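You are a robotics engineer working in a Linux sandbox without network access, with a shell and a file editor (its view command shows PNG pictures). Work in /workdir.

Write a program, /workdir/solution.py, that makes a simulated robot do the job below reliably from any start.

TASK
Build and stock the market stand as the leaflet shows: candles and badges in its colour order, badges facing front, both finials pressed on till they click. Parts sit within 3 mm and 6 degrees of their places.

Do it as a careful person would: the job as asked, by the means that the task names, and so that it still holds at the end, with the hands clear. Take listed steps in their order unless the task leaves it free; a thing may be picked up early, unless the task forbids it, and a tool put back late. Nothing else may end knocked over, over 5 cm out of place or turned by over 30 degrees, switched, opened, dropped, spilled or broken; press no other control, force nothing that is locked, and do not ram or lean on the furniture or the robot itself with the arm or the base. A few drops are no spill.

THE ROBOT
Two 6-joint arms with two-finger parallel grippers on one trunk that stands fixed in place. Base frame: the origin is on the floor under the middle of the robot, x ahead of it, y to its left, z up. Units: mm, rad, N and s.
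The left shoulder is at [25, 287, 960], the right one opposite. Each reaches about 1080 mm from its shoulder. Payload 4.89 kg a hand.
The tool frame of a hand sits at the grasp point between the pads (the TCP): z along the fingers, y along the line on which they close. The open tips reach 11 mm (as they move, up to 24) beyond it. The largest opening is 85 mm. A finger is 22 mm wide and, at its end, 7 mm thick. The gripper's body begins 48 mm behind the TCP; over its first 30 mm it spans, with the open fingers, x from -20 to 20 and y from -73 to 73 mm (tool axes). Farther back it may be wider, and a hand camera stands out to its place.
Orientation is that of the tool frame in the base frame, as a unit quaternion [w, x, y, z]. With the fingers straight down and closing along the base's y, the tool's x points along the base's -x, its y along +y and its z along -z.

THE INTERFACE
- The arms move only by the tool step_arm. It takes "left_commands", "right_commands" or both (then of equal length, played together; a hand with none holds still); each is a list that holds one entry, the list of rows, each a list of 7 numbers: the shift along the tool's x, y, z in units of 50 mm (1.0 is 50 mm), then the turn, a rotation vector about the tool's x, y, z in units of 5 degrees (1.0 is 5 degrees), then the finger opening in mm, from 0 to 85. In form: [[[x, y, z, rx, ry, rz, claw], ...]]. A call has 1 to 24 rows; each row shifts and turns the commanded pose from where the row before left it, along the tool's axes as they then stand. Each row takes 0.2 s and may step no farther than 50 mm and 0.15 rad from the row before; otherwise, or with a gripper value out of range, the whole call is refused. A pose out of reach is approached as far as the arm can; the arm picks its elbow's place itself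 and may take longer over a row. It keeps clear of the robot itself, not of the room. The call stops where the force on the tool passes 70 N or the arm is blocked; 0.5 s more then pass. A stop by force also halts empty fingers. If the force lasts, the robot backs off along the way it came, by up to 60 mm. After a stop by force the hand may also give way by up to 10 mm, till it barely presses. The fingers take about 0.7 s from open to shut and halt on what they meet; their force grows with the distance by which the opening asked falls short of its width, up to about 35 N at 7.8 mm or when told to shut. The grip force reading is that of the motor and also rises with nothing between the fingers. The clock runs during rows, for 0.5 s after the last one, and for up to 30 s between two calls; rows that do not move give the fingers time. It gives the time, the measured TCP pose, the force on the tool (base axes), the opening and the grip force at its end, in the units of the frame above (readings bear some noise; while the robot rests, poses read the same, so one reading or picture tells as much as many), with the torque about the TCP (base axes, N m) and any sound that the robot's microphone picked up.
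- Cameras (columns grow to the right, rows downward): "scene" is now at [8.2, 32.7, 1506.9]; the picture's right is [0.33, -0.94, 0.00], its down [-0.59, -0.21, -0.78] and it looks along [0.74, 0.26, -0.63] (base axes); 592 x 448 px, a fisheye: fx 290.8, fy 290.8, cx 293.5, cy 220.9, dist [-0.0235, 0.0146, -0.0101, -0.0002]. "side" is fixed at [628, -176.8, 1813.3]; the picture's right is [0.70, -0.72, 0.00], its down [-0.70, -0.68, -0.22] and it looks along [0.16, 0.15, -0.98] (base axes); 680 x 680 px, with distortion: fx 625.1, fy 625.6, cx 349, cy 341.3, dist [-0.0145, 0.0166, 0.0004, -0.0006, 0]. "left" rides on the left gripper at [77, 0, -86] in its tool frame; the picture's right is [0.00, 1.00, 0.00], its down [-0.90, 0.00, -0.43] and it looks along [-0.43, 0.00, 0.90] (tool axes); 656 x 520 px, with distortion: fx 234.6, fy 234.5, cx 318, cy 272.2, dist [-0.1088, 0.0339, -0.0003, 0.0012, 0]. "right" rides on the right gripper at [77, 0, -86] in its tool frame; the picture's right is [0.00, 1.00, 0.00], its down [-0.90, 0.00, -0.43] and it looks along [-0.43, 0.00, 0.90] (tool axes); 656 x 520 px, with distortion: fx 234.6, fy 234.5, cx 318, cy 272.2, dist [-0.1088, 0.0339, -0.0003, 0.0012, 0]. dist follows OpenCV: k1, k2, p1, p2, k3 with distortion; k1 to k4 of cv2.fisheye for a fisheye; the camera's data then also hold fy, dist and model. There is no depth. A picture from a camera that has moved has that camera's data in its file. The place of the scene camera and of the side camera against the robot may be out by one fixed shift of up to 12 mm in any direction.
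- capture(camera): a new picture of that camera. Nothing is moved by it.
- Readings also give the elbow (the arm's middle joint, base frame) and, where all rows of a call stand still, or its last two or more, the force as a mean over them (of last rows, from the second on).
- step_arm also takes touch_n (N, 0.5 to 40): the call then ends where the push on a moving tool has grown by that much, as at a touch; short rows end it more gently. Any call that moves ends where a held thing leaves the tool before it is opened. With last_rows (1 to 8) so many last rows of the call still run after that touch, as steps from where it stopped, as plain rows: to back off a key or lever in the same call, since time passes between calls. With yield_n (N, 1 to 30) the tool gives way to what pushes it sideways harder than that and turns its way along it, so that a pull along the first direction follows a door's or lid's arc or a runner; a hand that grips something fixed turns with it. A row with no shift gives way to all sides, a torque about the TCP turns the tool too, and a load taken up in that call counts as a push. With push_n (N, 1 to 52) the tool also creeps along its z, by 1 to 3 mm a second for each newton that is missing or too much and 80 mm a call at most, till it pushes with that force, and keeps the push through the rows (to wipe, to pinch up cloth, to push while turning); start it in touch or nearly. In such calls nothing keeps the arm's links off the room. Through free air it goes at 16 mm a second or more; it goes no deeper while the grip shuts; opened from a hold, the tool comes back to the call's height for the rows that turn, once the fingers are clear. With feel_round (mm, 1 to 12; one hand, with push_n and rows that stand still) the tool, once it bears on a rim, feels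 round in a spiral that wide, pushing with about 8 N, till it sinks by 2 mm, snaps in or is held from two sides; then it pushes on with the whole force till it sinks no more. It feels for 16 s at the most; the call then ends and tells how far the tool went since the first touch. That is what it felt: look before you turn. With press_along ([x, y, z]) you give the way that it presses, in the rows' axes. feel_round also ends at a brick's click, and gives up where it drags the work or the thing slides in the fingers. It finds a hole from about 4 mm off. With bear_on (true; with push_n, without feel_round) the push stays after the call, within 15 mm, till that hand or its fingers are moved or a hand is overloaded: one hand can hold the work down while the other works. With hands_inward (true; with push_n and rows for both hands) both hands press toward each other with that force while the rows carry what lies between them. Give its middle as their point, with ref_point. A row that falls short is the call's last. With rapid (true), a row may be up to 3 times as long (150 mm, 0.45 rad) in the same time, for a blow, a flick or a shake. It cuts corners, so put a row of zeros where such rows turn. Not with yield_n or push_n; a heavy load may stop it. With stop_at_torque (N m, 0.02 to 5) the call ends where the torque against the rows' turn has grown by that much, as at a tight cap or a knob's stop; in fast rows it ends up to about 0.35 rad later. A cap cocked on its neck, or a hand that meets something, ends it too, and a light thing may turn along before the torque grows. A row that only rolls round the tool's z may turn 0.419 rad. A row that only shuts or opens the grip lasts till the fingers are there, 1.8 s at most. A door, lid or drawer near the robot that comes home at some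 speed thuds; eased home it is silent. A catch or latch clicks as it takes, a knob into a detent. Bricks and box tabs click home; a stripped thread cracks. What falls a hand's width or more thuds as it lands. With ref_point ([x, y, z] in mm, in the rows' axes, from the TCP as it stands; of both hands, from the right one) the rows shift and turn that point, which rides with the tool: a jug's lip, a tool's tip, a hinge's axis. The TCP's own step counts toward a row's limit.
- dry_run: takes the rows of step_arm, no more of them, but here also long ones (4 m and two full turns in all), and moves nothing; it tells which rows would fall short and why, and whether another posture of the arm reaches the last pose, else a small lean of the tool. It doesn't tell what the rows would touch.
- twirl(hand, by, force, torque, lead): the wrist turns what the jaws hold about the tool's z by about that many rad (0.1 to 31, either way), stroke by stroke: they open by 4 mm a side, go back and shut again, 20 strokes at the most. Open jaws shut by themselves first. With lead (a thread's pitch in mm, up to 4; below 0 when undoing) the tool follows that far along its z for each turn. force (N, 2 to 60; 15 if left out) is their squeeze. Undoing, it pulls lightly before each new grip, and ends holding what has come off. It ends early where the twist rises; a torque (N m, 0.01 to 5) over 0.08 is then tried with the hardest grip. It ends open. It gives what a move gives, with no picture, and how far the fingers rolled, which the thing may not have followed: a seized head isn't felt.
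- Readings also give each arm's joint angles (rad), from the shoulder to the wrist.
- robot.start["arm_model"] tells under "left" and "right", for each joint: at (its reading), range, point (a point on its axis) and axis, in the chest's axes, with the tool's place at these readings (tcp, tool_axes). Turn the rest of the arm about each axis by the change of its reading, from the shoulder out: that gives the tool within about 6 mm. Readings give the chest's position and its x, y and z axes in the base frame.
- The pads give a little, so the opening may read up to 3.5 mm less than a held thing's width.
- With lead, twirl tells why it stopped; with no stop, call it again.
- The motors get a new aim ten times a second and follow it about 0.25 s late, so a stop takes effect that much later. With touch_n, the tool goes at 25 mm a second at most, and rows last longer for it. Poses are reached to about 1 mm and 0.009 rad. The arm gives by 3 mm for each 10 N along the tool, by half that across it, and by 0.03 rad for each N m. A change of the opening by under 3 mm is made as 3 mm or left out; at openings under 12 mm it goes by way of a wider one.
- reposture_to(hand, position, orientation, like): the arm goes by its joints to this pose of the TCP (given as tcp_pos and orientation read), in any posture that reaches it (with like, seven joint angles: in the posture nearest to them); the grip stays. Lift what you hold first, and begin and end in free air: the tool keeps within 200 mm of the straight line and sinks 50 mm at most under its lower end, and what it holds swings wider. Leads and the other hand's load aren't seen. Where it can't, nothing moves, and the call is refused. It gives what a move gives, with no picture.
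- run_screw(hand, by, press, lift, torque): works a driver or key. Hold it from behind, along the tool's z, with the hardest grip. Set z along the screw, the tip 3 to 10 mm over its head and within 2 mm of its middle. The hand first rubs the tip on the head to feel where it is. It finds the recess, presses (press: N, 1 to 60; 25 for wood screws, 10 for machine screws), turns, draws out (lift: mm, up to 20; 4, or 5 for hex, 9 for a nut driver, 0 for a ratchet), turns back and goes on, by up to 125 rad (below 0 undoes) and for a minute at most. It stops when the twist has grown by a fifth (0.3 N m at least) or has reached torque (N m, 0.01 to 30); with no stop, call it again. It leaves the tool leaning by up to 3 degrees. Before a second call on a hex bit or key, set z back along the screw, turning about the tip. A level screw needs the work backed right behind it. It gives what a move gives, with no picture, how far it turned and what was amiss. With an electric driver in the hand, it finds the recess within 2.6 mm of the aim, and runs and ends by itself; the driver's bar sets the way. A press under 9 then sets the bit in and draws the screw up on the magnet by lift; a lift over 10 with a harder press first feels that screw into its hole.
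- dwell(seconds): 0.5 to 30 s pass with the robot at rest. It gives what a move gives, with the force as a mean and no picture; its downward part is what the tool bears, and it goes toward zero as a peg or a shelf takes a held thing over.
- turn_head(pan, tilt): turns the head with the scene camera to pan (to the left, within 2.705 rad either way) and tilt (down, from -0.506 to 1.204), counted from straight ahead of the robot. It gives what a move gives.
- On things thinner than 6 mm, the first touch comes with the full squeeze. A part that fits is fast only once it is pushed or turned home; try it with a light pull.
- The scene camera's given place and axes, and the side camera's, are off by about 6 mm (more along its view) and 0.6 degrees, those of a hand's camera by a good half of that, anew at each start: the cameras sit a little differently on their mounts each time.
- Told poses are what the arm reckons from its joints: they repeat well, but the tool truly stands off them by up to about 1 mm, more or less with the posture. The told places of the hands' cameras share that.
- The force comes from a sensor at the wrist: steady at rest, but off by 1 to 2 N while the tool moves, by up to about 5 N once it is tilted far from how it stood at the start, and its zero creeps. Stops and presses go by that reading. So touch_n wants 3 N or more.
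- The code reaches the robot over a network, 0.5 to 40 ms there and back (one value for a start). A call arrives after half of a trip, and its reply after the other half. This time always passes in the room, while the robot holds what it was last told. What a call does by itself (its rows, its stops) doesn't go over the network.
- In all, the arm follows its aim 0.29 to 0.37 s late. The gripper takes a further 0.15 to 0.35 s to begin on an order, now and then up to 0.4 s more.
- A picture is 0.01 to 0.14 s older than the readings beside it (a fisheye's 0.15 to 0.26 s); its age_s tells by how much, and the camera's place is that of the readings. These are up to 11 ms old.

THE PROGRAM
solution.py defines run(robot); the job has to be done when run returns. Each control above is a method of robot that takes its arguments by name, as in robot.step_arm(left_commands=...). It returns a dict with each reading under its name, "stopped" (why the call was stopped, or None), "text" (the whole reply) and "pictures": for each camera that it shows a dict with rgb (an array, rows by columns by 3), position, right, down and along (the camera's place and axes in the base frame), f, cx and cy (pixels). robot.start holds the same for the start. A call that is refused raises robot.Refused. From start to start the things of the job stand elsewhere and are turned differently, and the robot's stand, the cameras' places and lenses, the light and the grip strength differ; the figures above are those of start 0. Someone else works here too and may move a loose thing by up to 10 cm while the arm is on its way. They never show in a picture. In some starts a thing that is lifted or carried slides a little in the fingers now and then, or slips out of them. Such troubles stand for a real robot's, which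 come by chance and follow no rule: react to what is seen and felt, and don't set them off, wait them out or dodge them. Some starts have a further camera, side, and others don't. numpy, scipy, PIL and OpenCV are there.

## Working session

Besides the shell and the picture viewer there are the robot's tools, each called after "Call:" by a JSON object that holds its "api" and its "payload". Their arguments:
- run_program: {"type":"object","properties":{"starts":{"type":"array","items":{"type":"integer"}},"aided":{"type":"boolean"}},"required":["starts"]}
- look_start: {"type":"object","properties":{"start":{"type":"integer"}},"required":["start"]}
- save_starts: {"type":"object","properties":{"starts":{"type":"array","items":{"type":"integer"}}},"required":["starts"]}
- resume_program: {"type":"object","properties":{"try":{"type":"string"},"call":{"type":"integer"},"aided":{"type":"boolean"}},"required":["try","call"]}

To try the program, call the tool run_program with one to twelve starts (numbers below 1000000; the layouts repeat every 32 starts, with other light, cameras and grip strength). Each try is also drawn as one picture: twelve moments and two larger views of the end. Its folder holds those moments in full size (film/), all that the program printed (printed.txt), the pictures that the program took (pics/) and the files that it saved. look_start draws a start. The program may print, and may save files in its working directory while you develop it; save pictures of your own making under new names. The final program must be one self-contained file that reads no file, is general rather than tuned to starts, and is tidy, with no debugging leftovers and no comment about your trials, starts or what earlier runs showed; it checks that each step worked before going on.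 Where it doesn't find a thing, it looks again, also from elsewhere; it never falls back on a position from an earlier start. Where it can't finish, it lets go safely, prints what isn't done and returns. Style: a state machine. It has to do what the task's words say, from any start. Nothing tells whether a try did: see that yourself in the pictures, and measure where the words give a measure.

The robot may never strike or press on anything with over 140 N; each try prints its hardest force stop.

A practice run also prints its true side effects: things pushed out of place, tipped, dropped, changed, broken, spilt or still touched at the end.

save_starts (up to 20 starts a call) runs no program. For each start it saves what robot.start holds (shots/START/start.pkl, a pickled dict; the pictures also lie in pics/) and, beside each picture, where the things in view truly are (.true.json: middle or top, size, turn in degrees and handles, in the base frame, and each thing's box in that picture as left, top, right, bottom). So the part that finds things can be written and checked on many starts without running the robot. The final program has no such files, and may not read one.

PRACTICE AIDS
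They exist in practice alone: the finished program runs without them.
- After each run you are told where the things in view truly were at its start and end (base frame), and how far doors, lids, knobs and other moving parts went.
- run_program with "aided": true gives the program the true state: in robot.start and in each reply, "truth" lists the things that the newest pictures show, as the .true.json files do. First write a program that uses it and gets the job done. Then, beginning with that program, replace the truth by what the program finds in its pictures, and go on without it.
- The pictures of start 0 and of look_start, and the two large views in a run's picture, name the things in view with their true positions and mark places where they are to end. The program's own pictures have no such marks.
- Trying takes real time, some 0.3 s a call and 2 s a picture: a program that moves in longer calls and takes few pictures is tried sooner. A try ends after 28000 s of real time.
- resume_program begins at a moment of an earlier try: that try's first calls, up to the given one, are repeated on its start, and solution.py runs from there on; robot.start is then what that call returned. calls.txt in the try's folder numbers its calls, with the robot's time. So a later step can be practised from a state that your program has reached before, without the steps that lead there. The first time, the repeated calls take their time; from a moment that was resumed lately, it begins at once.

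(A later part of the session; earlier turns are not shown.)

View /workdir/v/sheet0.png

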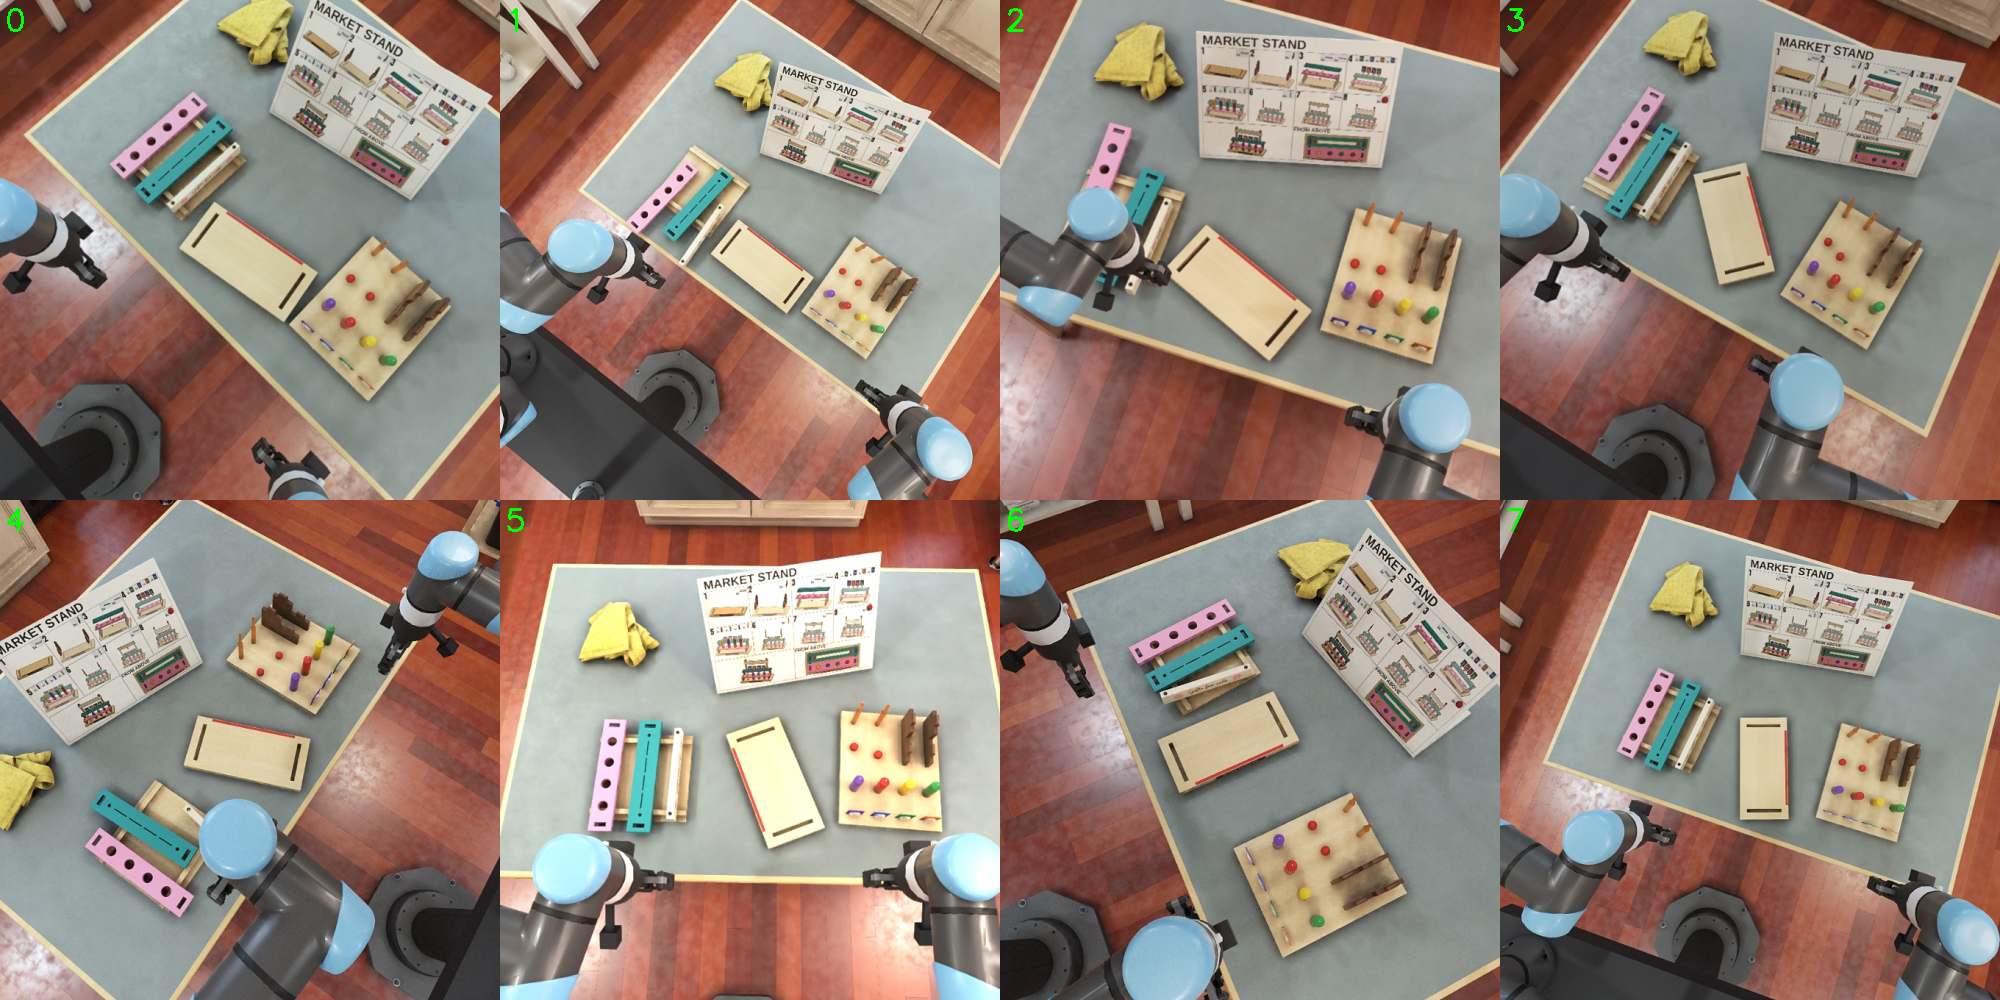

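View /workdir/v/a.png

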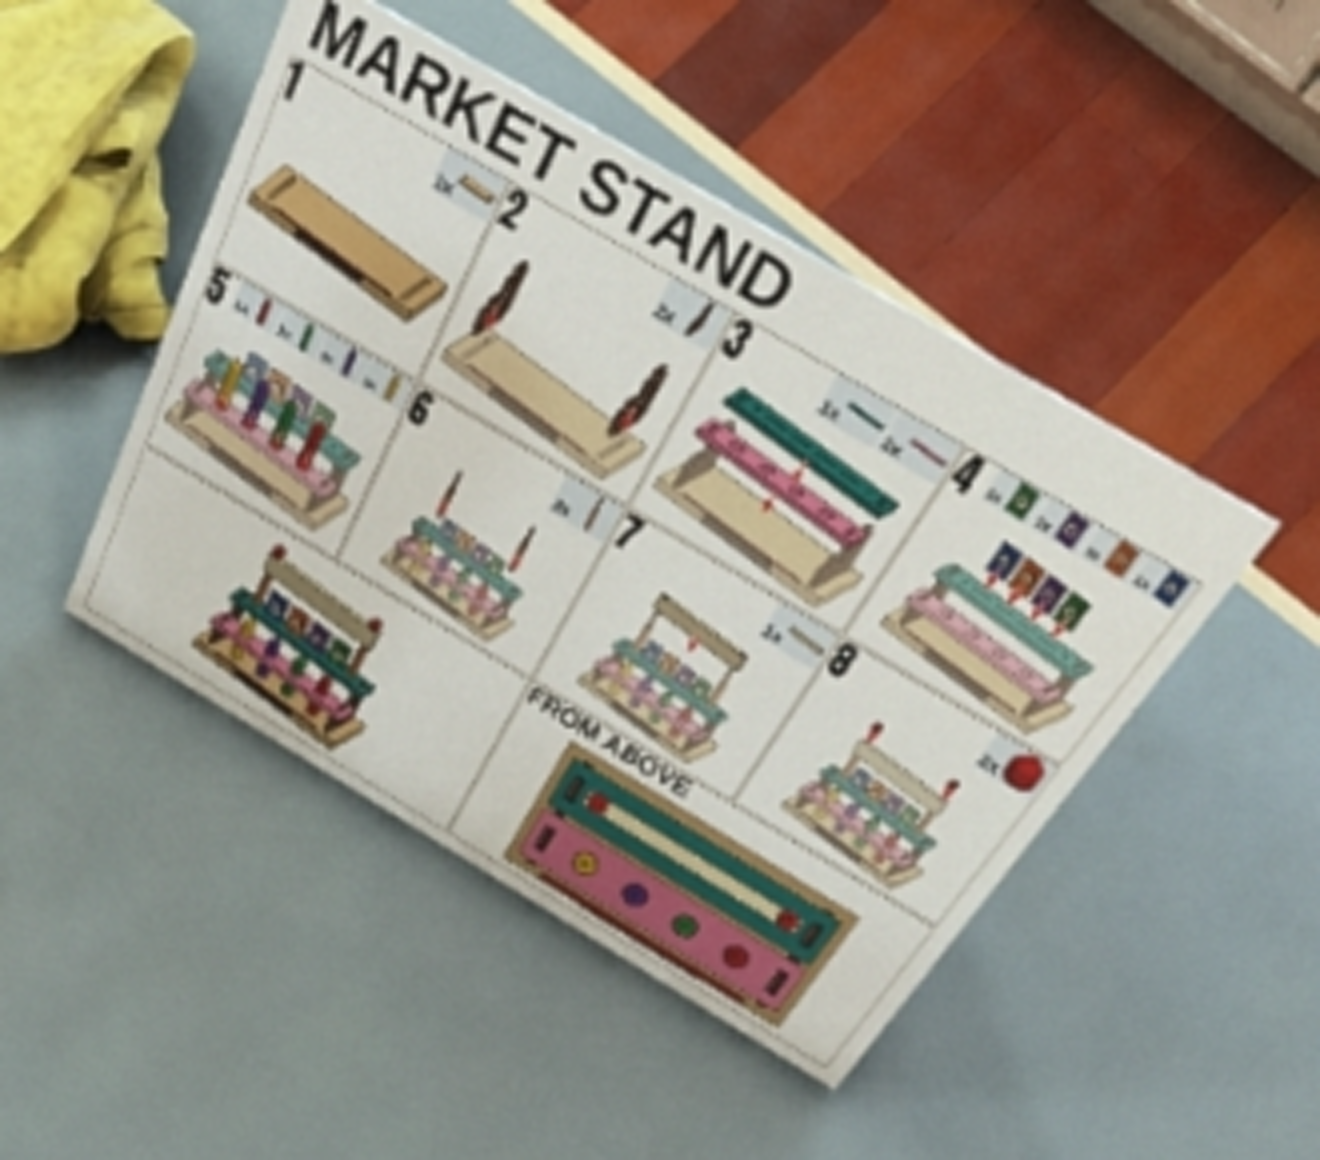

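View /workdir/v/sheet1.png

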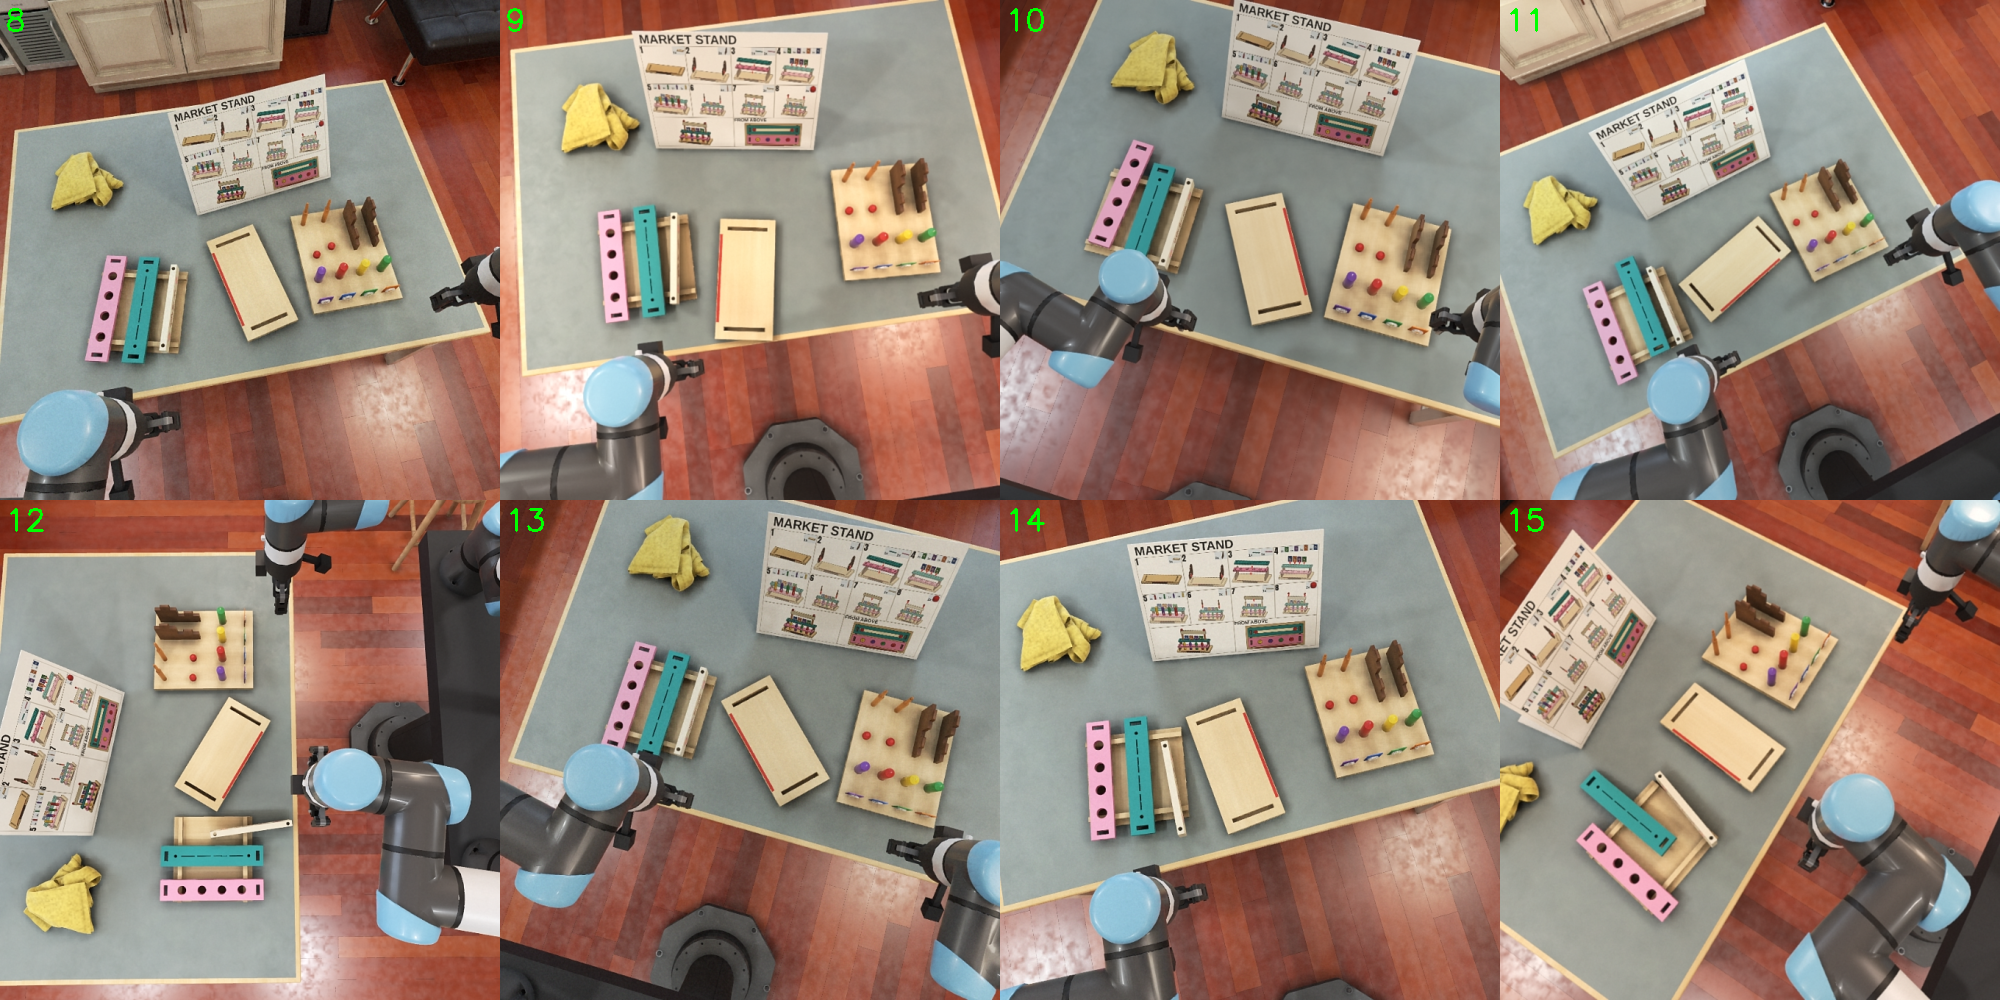

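View /workdir/v/sheet2.png

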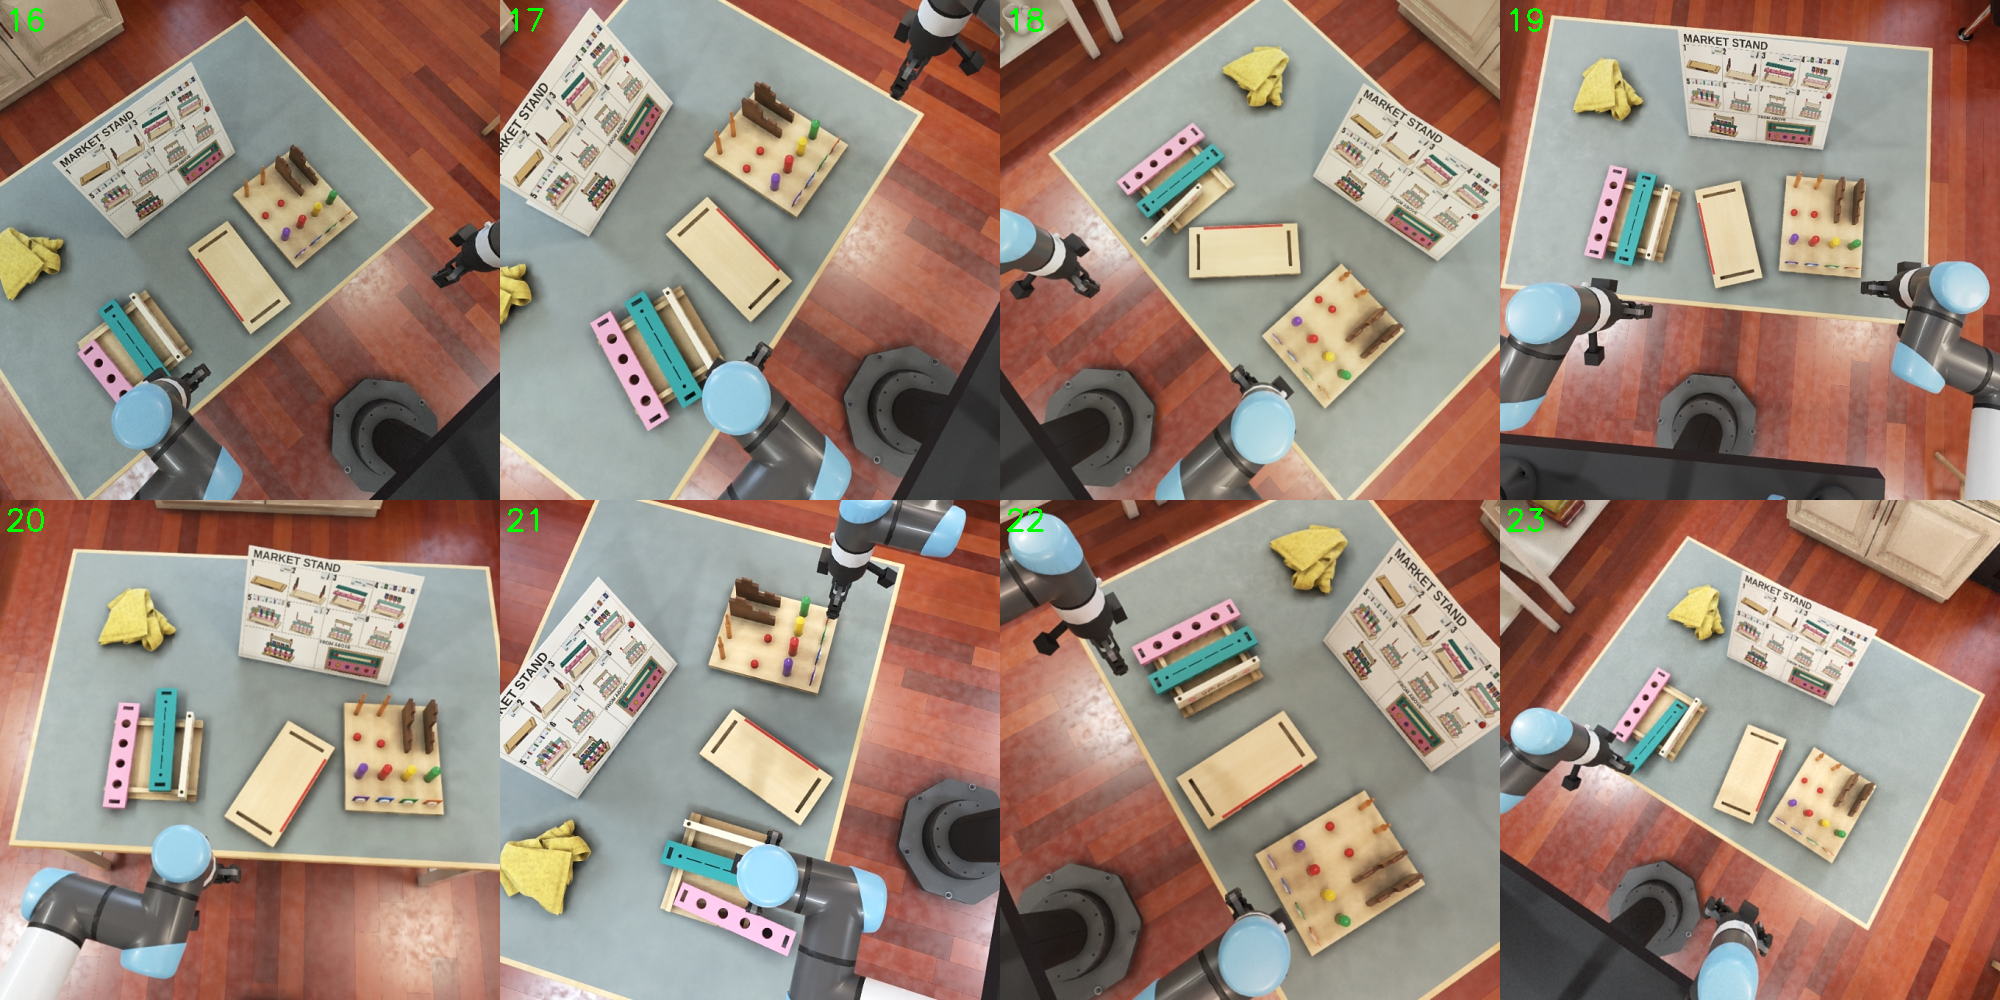

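View /workdir/v/sheet3.png

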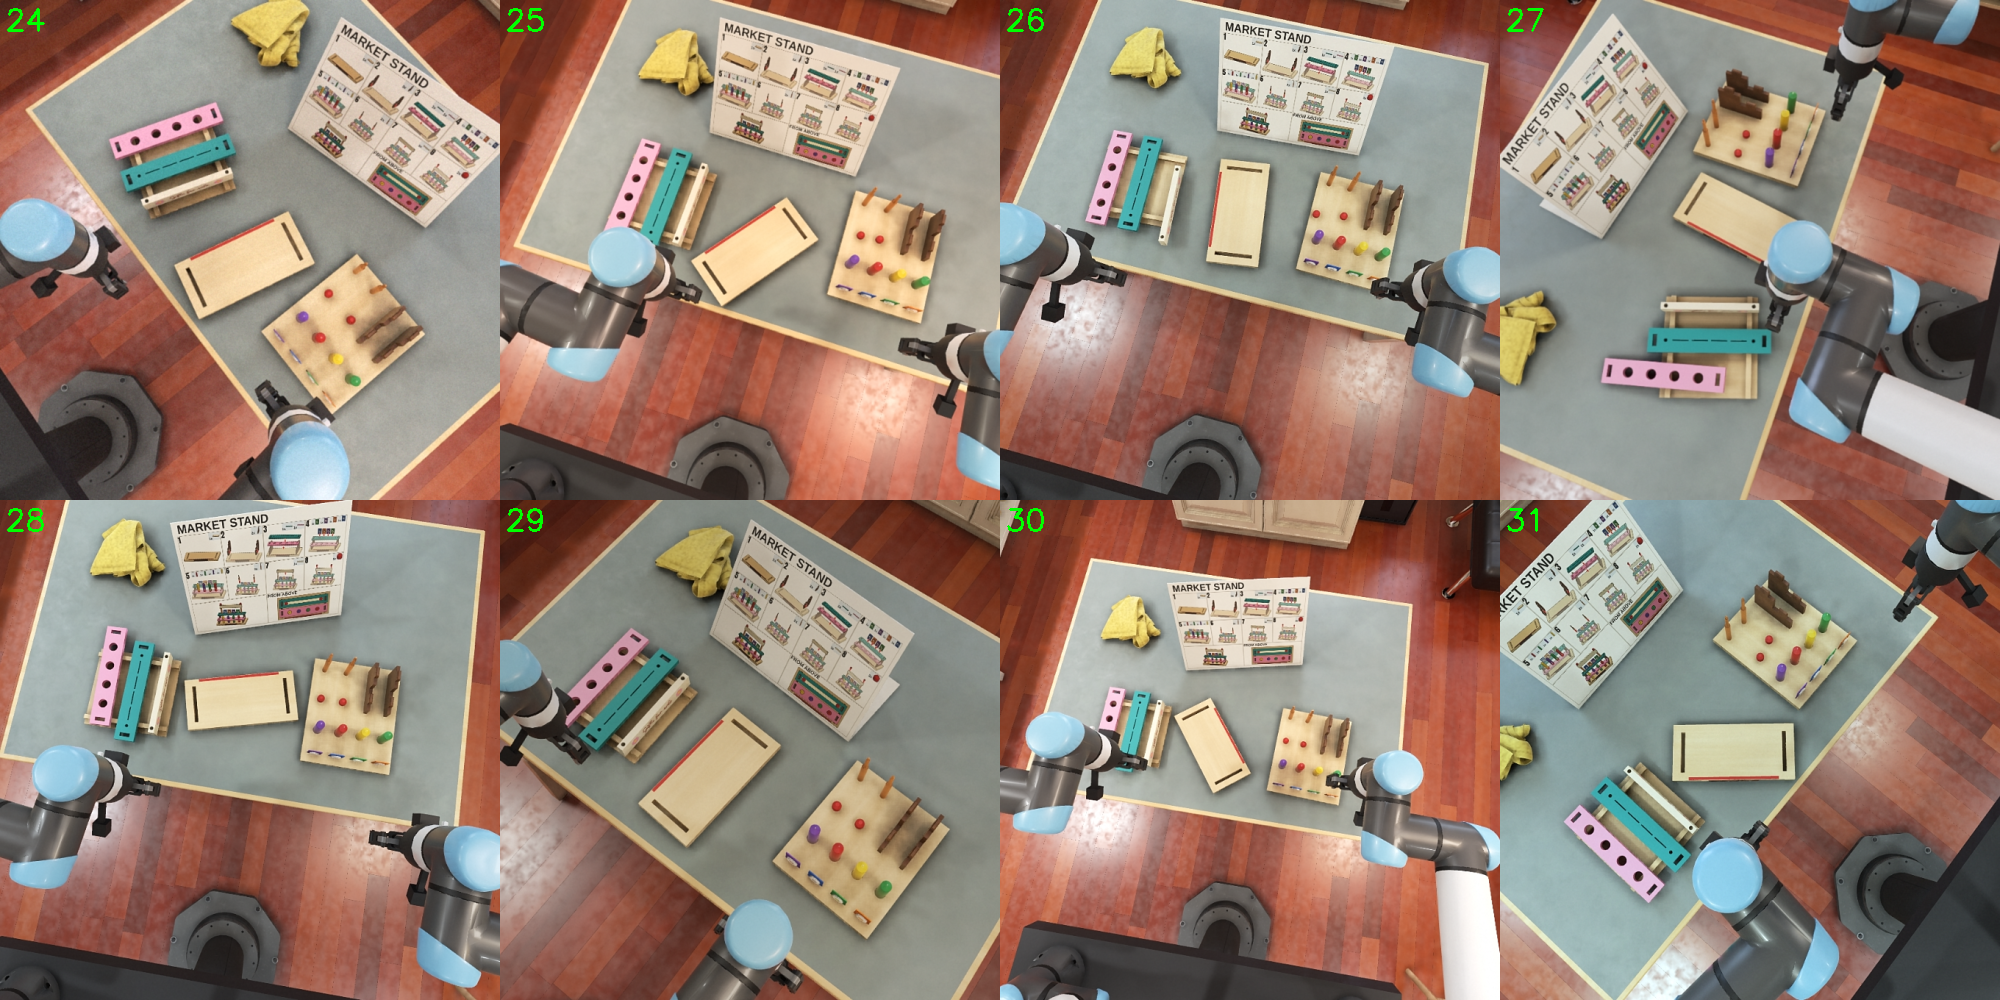

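```bash
cd /workdir; mkdir -p dev; cat > dev/xlib.py <<'E'
import numpy as np, cv2, pickle, time
from scipy.spatial.transform import Rotation as Rot

def qmat(q): return Rot.from_quat([q[1],q[2],q[3],q[0]]).as_matrix()
def Rz(a): return Rot.from_euler('z',a,degrees=True).as_matrix()
def Ry(a): return Rot.from_euler('y',a,degrees=True).as_matrix()
def Rx(a): return Rot.from_euler('x',a,degrees=True).as_matrix()
DOWN=np.diag([-1.,1,-1])
def tool(yaw=0,tilt=0): return Rz(yaw)@Ry(-tilt)@DOWN   # tilt>0: fingers point forward

class X:
    def __init__(s,robot):
        s.r=robot; s.last=robot.start; s.claw={'left':85,'right':85}; s.shots=[]
    def pose(s,h): return np.array(s.last[h+'_tcp_pos'],float), qmat(s.last[h+'_orientation'])
    def rows(s,h,p1,R1,step=45,astep=0.14):
        p0,R0=s.pose(h); p1=np.array(p1,float)
        rv=Rot.from_matrix(R0.T@R1).as_rotvec()
        n=int(max(1,np.ceil(np.linalg.norm(p1-p0)/step),np.ceil(np.linalg.norm(rv)/astep)))
        out=[];R=R0
        for i in range(n):
            out.append([*map(float,R.T@(p1-p0)/n/50),*map(float,np.degrees(rv/n)/5),float(s.claw[h])])
            R=R@Rot.from_rotvec(rv/n).as_matrix()
        return out
    def move(s,h,p1,R1,step=45,**kw):
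        rows=s.rows(h,p1,R1,step)
        for i in range(0,len(rows),24):
            t=time.time()
            s.last=s.r.step_arm(**{h+'_commands':[rows[i:i+24]]},**kw)
            p,R=s.pose(h)
            print(h,'->',np.round(p1,1),'got',p,'ang',round(np.degrees(Rot.from_matrix(R.T@R1).magnitude()),2),'F',s.last[h+'_force'],s.last['stopped'],'t',s.last['t'],list(s.last.get('pictures',{})))
            if s.last['stopped']: break
        return s.last
    def grip(s,h,w):
        s.claw[h]=w
        s.last=s.r.step_arm(**{h+'_commands':[[[0,0,0,0,0,0,w]]]})
        print('grip',w,s.last[h+'_opening'],s.last[h+'_grip_force'])
        return s.last
    def snap(s,c,tag=''):
        r=s.r.capture(camera=c)
        d=dict(r['pictures'][c]); d['tag']=tag; d['cam']=c; d['truth']=r.get('truth')
        d['state']={k:v for k,v in s.last.items() if k not in('pictures',)}
        s.shots.append(d)
        return r
    def save(s):
        pickle.dump(s.shots,open('shots.pkl','wb'))
E
cat > dev/x1.py <<'E'
def run(robot):
    x=X(robot)
    print(robot.start.get('truth'))
    try:
        x.move('left',[600,420,1050],tool())
        print(x.last['text'])
        x.move('right',[800,-300,1000],tool())
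        r=x.snap('right'); print(r['text'], list(r))
        x.grip('right',0)
        x.snap('right')
        for p,R in [([800,-300,930],tool()),([900,-300,930],tool()),([960,-280,930],tool(0,20)),([700,-300,860],tool(0,40)),([690,-300,800],tool(0,45)),([800,-300,950],tool(0,0)),
                    ([900,-450,950],tool(90,0)),([900,-480,860],tool(90,45)),([900,-480,800],tool(90,50)),([900,-480,950],tool(90,0)),
                    ([800,-200,1000],tool()),([850,-14,950],tool()),([830,-14,850],tool()),([850,-130,820],tool()),([820,80,820],tool()),([820,0,950],tool()),([700,-20,800],tool(0,45)),([800,-20,1000],tool(0,0)),
                    ([1000,-50,1000],tool(0,30)),([1050,-100,950],tool(0,45)),([1050,0,950],tool(0,45)),([700,-350,1050],tool())]:
            x.move('right',p,R); x.snap('right')
        x.grip('left',0)
        for p,R in [([880,290,980],tool()),([900,290,880],tool()),([820,320,830],tool()),([940,320,830],tool()),([850,201,900],tool()),([850,60,900],tool(90,30)),([850,100,810],tool(90,45)),([850,100,950],tool(0,0)),([850,320,900],tool(-60,30)),([850,300,830],tool(-90,45)),([850,320,950],tool(0,0)),([660,290,800],tool(0,45)),([660,290,1000],tool(0,0))]:
            x.move('left',p,R); x.snap('left')
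    finally: x.save()
E
cat dev/xlib.py dev/x1.py > solution.py
```

```text
(no output)
```

Call:
{"api": "run_program", "payload": {"starts": [0], "aided": true}}

```text
start 0: the program ran to its end; ended at 79 s after 76 calls; force stops 0; side effects: none; picture: runs/004_start0/film.png
truly, at the start (base frame, mm): stall stand base middle [777.0, -14.0, 750.0], turned 99.0 degrees; stepped side middle [950.0, -340.0, 794.0], turned -90.0 degrees; stepped side middle [950.0, -395.0, 794.0], turned -90.0 degrees; badge shelf middle [847.0, 276.0, 762.0], turned -1.0 degrees; candle shelf middle [848.0, 366.0, 762.0], turned -1.0 degrees; badge card middle [757.0, -276.0, 772.0], turned -90.0 degrees; badge card middle [757.0, -392.0, 772.0], turned -90.0 degrees; badge card middle [757.0, -218.0, 772.0], turned -90.0 degrees; badge card middle [757.0, -334.0, 772.0], turned -90.0 degrees; stall candle middle [825.0, -334.0, 786.0], turned -90.0 degrees; stall candle middle [825.0, -218.0, 786.0], turned -90.0 degrees; stall candle middle [825.0, -392.0, 786.0], turned -90.0 degrees; stall candle middle [825.0, -276.0, 786.0], turned -90.0 degrees; sign post middle [995.0, -215.0, 809.0], turned -90.0 degrees; sign post middle [995.0, -275.0, 809.0], turned -90.0 degrees; stall sign middle [846.0, 201.0, 774.0], turned -1.0 degrees
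truly, at the end (base frame, mm): stall stand base middle [777.0, -14.0, 750.0], turned 99.0 degrees; stepped side middle [950.0, -340.0, 794.0], turned -90.0 degrees; stepped side middle [950.0, -395.0, 794.0], turned -90.0 degrees; badge shelf middle [847.0, 276.0, 762.0], turned -1.0 degrees; candle shelf middle [848.0, 366.0, 762.0], turned -1.0 degrees; badge card middle [757.0, -276.0, 772.0], turned -90.0 degrees; badge card middle [757.0, -392.0, 772.0], turned -90.0 degrees; badge card middle [757.0, -218.0, 772.0], turned -90.0 degrees; badge card middle [757.0, -334.0, 772.0], turned -90.0 degrees; stall candle middle [825.0, -334.0, 786.0], turned -90.0 degrees; stall candle middle [825.0, -218.0, 786.0], turned -90.0 degrees; stall candle middle [825.0, -392.0, 786.0], turned -90.0 degrees; stall candle middle [825.0, -276.0, 786.0], turned -90.0 degrees; sign post middle [995.0, -215.0, 809.0], turned -90.0 degrees; sign post middle [995.0, -275.0, 809.0], turned -90.0 degrees; stall sign middle [846.0, 201.0, 774.0], turned -1.0 degrees
 [ 900 -480  800] got [ 900.2 -479.3  799.5] ang 0.59 F [-0.4, 2.5, 3.1] None t 21.9 []
right -> [ 900 -480  950] got [ 899.2 -480.4  949.3] ang 0.2 F [0.7, -0.2, -0.1] None t 24.8 []
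right -> [ 800 -200 1000] got [ 799.3 -199.9  999.1] ang 0.16 F [0.2, -0.7, -0.7] None t 28.0 []
right -> [850 -14 950] got [849.9 -13.6 951.5] ang 0.34 F [0.4, -0.2, -0.3] None t 29.6 []
right -> [830 -14 850] got [830.2 -13.2 850. ] ang 0.43 F [0.8, -0.3, 0.1] None t 31.8 []
right -> [ 850 -130  820] got [ 849.6 -130.5  820.5] ang 0.36 F [0.5, 0.7, 0.0] None t 33.0 []
right -> [820  80 820] got [819.2  80.6 818.9] ang 0.26 F [0.3, -0.6, -0.5] None t 34.9 []
right -> [820   0 950] got [ 8.197e+02 -6.000e-01  9.505e+02] ang 0.38 F [0.5, 0.1, -0.1] None t 36.3 []
right -> [700 -20 800] got [699.7 -19.6 800.4] ang 0.14 F [3.0, -0.9, 0.9] None t 38.1 []
right -> [ 800  -20 1000] got [800.1 -20.1 999. ] ang 0.26 F [0.7, 0.3, 0.1] None t 40.9 []
right -> [1000  -50 1000] got [ 978.5  -47.9 1000. ] ang 2.83 F [2.2, -0.3, 0.3] None t 43.4 []
right -> [1050 -100  950] got [1049.7 -100.2  950.5] ang 0.18 F [2.4, -0.8, 1.0] None t 44.8 []
right -> [1050    0  950] got [1048.1  -56.2  949.6] ang 0.12 F [3.0, -0.7, 0.8] None t 46.0 []
right -> [ 700 -350 1050] got [ 698.5 -349.9 1048.8] ang 0.34 F [0.8, 0.6, 0.0] None t 49.2 []
grip 0 0.0 28.1
left -> [880 290 980] got [880.  289.  980.6] ang 0.26 F [0.7, 0.0, -0.1] None t 53.3 []
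left -> [900 290 880] got [900.7 290.  879.9] ang 0.49 F [0.0, 0.2, 0.0] None t 54.5 []
left -> [820 320 830] got [819.  320.3 830.3] ang 0.43 F [0.8, 0.2, -0.3] None t 55.8 []
left -> [940 320 830] got [940.6 319.3 829.7] ang 0.36 F [0.0, 0.0, 0.1] None t 57.9 []
left -> [850 201 900] got [849.8 202.6 899.5] ang 0.57 F [0.5, -0.2, 0.3] None t 60.2 []
left -> [850  60 900] got [849.2  71.1 899.6] ang 6.75 F [1.2, -0.6, -1.7] None t 63.5 []
left -> [850 100 810] got [848.3  84.5 859.7] ang 10.07 F [1.2, -0.2, -0.7] None t 64.7 []
left -> [850 100 950] got [850.  100.9 950.2] ang 0.41 F [0.3, 0.7, -0.4] None t 67.8 []
left -> [850 320 900] got [849.8 320.2 901.2] ang 0.48 F [-0.6, -0.2, 0.9] None t 70.2 []
left -> [850 300 830] got [849.8 299.3 830.3] ang 0.18 F [0.1, -1.0, 0.8] None t 71.9 []
left -> [850 320 950] got [850.  320.4 949.9] ang 0.43 F [0.5, -0.1, 0.4] None t 75.3 []
left -> [660 290 800] got [660.8 290.4 799.3] ang 0.36 F [-0.3, 0.8, -0.2] None t 77.3 []
left -> [ 660  290 1000] got [ 660.4  290.9 1000.3] ang 0.26 F [0.2, -0.3, 0.1] None t 79.3 []
```

```bash
cd /workdir; ls runs/004_start0 runs/004_start0/pics | head -30; head -c 6000 runs/004_start0/printed.txt | tail -c 3300; cat > dev/mont.py <<'E'
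import sys,pickle,cv2,numpy as np
sh=pickle.load(open(sys.argv[1],'rb')); idx=[int(a) for a in sys.argv[3:]]
ims=[]
for i in idx:
    im=sh[i]['rgb'][:,:,::-1].copy(); cv2.putText(im,f"{i} {sh[i].get('tag','')}",(5,25),0,0.8,(0,255,0),2); ims.append(cv2.resize(im,(656,520)))
c=3 if len(ims)>4 else 2
while len(ims)%c: ims.append(ims[0]*0)
cv2.imwrite(sys.argv[2],np.vstack([np.hstack(ims[i:i+c]) for i in range(0,len(ims),c)]))
E
python3 dev/mont.py runs/004_start0/shots.pkl v/a.png 0 2 3 4 5 6 9 10 11; python3 dev/mont.py runs/004_start0/shots.pkl v/b.png 13 14 15 16 17 18 20 21 22;python3 dev/mont.py runs/004_start0/shots.pkl v/c.png 24 25 26 27 29 30 32 33 35
```

```text
runs/004_start0:
calls.txt
film
film.png
pics
printed.txt
shots.pkl
solution.py

runs/004_start0/pics:
000_left.json
000_left.png
000_right.json
000_right.png
000_scene.json
000_scene.png
000_side.json
000_side.png
003_right.json
003_right.png
006_right.json
006_right.png
008_right.json
008_right.png
010_right.json
010_right.png
012_right.json
012_right.png
015_right.json
015_right.png
]
right_orientation: [0.0, 0.0, 1.0, 0.0]
right_force: [0.0, 0.0, 0.1]
right_torque: [-0.01, 0.0, -0.01]
right_opening: 85.2
right_grip_force: 0.1
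right_joint angles: [-0.127, -0.009, 0.0, 1.911, 1.902, 1.571, -0.127]
right_elbow: [56.9, -413.1, 1385.1]
left joints allow a turn about the tool's z of: [2.793, -3.316]
chest position: [0.0, 0.1, 959.9]
chest axes: [[1.0, 0.0001, 0.0], [-0.0001, 1.0, 0.0001], [0.0, -0.0001, 1.0]]
head pan, tilt: [0.333, 0.677]
right -> [ 800 -300 1000] got [ 800.5 -299.6  999.8] ang 0.26 F [0.0, 0.1, 0.2] None t 3.9 []
taken ['stopped', 'text', 'taken', 'truth', 'pictures']
grip 0 0.0 21.2
right -> [ 800 -300  930] got [ 800.2 -299.9  930.2] ang 0.26 F [0.6, -0.1, 0.7] None t 7.7 []
right -> [ 900 -300  930] got [ 900.  -299.5  930.2] ang 0.26 F [-0.4, 0.3, -0.2] None t 8.9 []
right -> [ 960 -280  930] got [ 959.6 -280.8  930.6] ang 0.31 F [1.0, 0.0, 0.8] None t 10.1 []
right -> [ 700 -300  860] got [ 700.7 -298.5  859.7] ang 0.26 F [2.5, -0.6, 0.9] None t 12.8 []
right -> [ 690 -300  800] got [ 690.4 -300.2  799.4] ang 0.21 F [2.2, -0.4, 1.3] None t 13.9 []
right -> [ 800 -300  950] got [ 800.4 -300.   950.6] ang 0.28 F [0.1, 0.1, 0.1] None t 15.9 []
right -> [ 900 -450  950] got [ 900.1 -450.   950.9] ang 0.2 F [0.1, 0.3, 0.0] None t 19.0 []
right -> [ 900 -480  860] got [ 900.1 -479.8  860.8] ang 0.57 F [-0.2, 2.4, 2.0] None t 20.8 []
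right -> [ 900 -480  800] got [ 900.2 -479.3  799.5] ang 0.59 F [-0.4, 2.5, 3.1] None t 21.9 []
right -> [ 900 -480  950] got [ 899.2 -480.4  949.3] ang 0.2 F [0.7, -0.2, -0.1] None t 24.8 []
right -> [ 800 -200 1000] got [ 799.3 -199.9  999.1] ang 0.16 F [0.2, -0.7, -0.7] None t 28.0 []
right -> [850 -14 950] got [849.9 -13.6 951.5] ang 0.34 F [0.4, -0.2, -0.3] None t 29.6 []
right -> [830 -14 850] got [830.2 -13.2 850. ] ang 0.43 F [0.8, -0.3, 0.1] None t 31.8 []
right -> [ 850 -130  820] got [ 849.6 -130.5  820.5] ang 0.36 F [0.5, 0.7, 0.0] None t 33.0 []
right -> [820  80 820] got [819.2  80.6 818.9] ang 0.26 F [0.3, -0.6, -0.5] None t 34.9 []
right -> [820   0 950] got [ 8.197e+02 -6.000e-01  9.505e+02] ang 0.38 F [0.5, 0.1, -0.1] None t 36.3 []
right -> [700 -20 800] got [699.7 -19.6 800.4] ang 0.14 F [3.0, -0.9, 0.9] None t 38.1 []
right -> [ 800  -20 1000] got [800.1 -20.1 999. ] ang 0.26 F [0.7, 0.3, 0.1] None t 40.9 []
right -> [1000  -50 1000] got [ 978.5  -47.9 1000. ] ang 2.83 F [2.2, -0.3, 0.3] None t 43.4 []
right -> [1050 -100  950] got [1049.7 -100.2  950.5] ang 0.18 F [2.4, -0.8, 1.0] None t 44.8 []
right -> [1050    0  950] got [1048.1  -56.2  949.6] ang 0.12 F [3.0, -0.7, 0.8] None t 46.0 []
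right -> [ 700 -350 1050] got [ 698.5 -349.9 1048.8] ang 0.34 F [0.8, 0.6, 0.0] None t 49.2 []
grip 0 0.0 28.1
left -> [880 290 980] got [880.  289.  980.6] ang 0.26 F [0.7, 0.0, -0.1] None t 53.3 []
left -> [900 290 880] got [900.7 290.  879.9] ang 0.49 F [0.0, 0.2, 0.0] None t 54.5 []
left -> [820 320 830] got [819.  320.3 830.3] ang 0.43 F [0.8, 0.2, -0.3] None t 55.8 []
left -> [940 320 830] got [940.6 319.3 829.7] ang 0.36 F [0.0, 0.0, 0.1] None t 57.9 []
left -> [850 201 900] got [849.8 202.6 899.5] ang 0.57 F [0.5, -0.2, 0.3] None t 60.2 []
left -> [850  60 900] got [849.2  71.1 899.6] ang 6.75 F [1.2, -0.6, -1.7] None t 63.5 []
left -> [850 100 810] got [848.3  8
```

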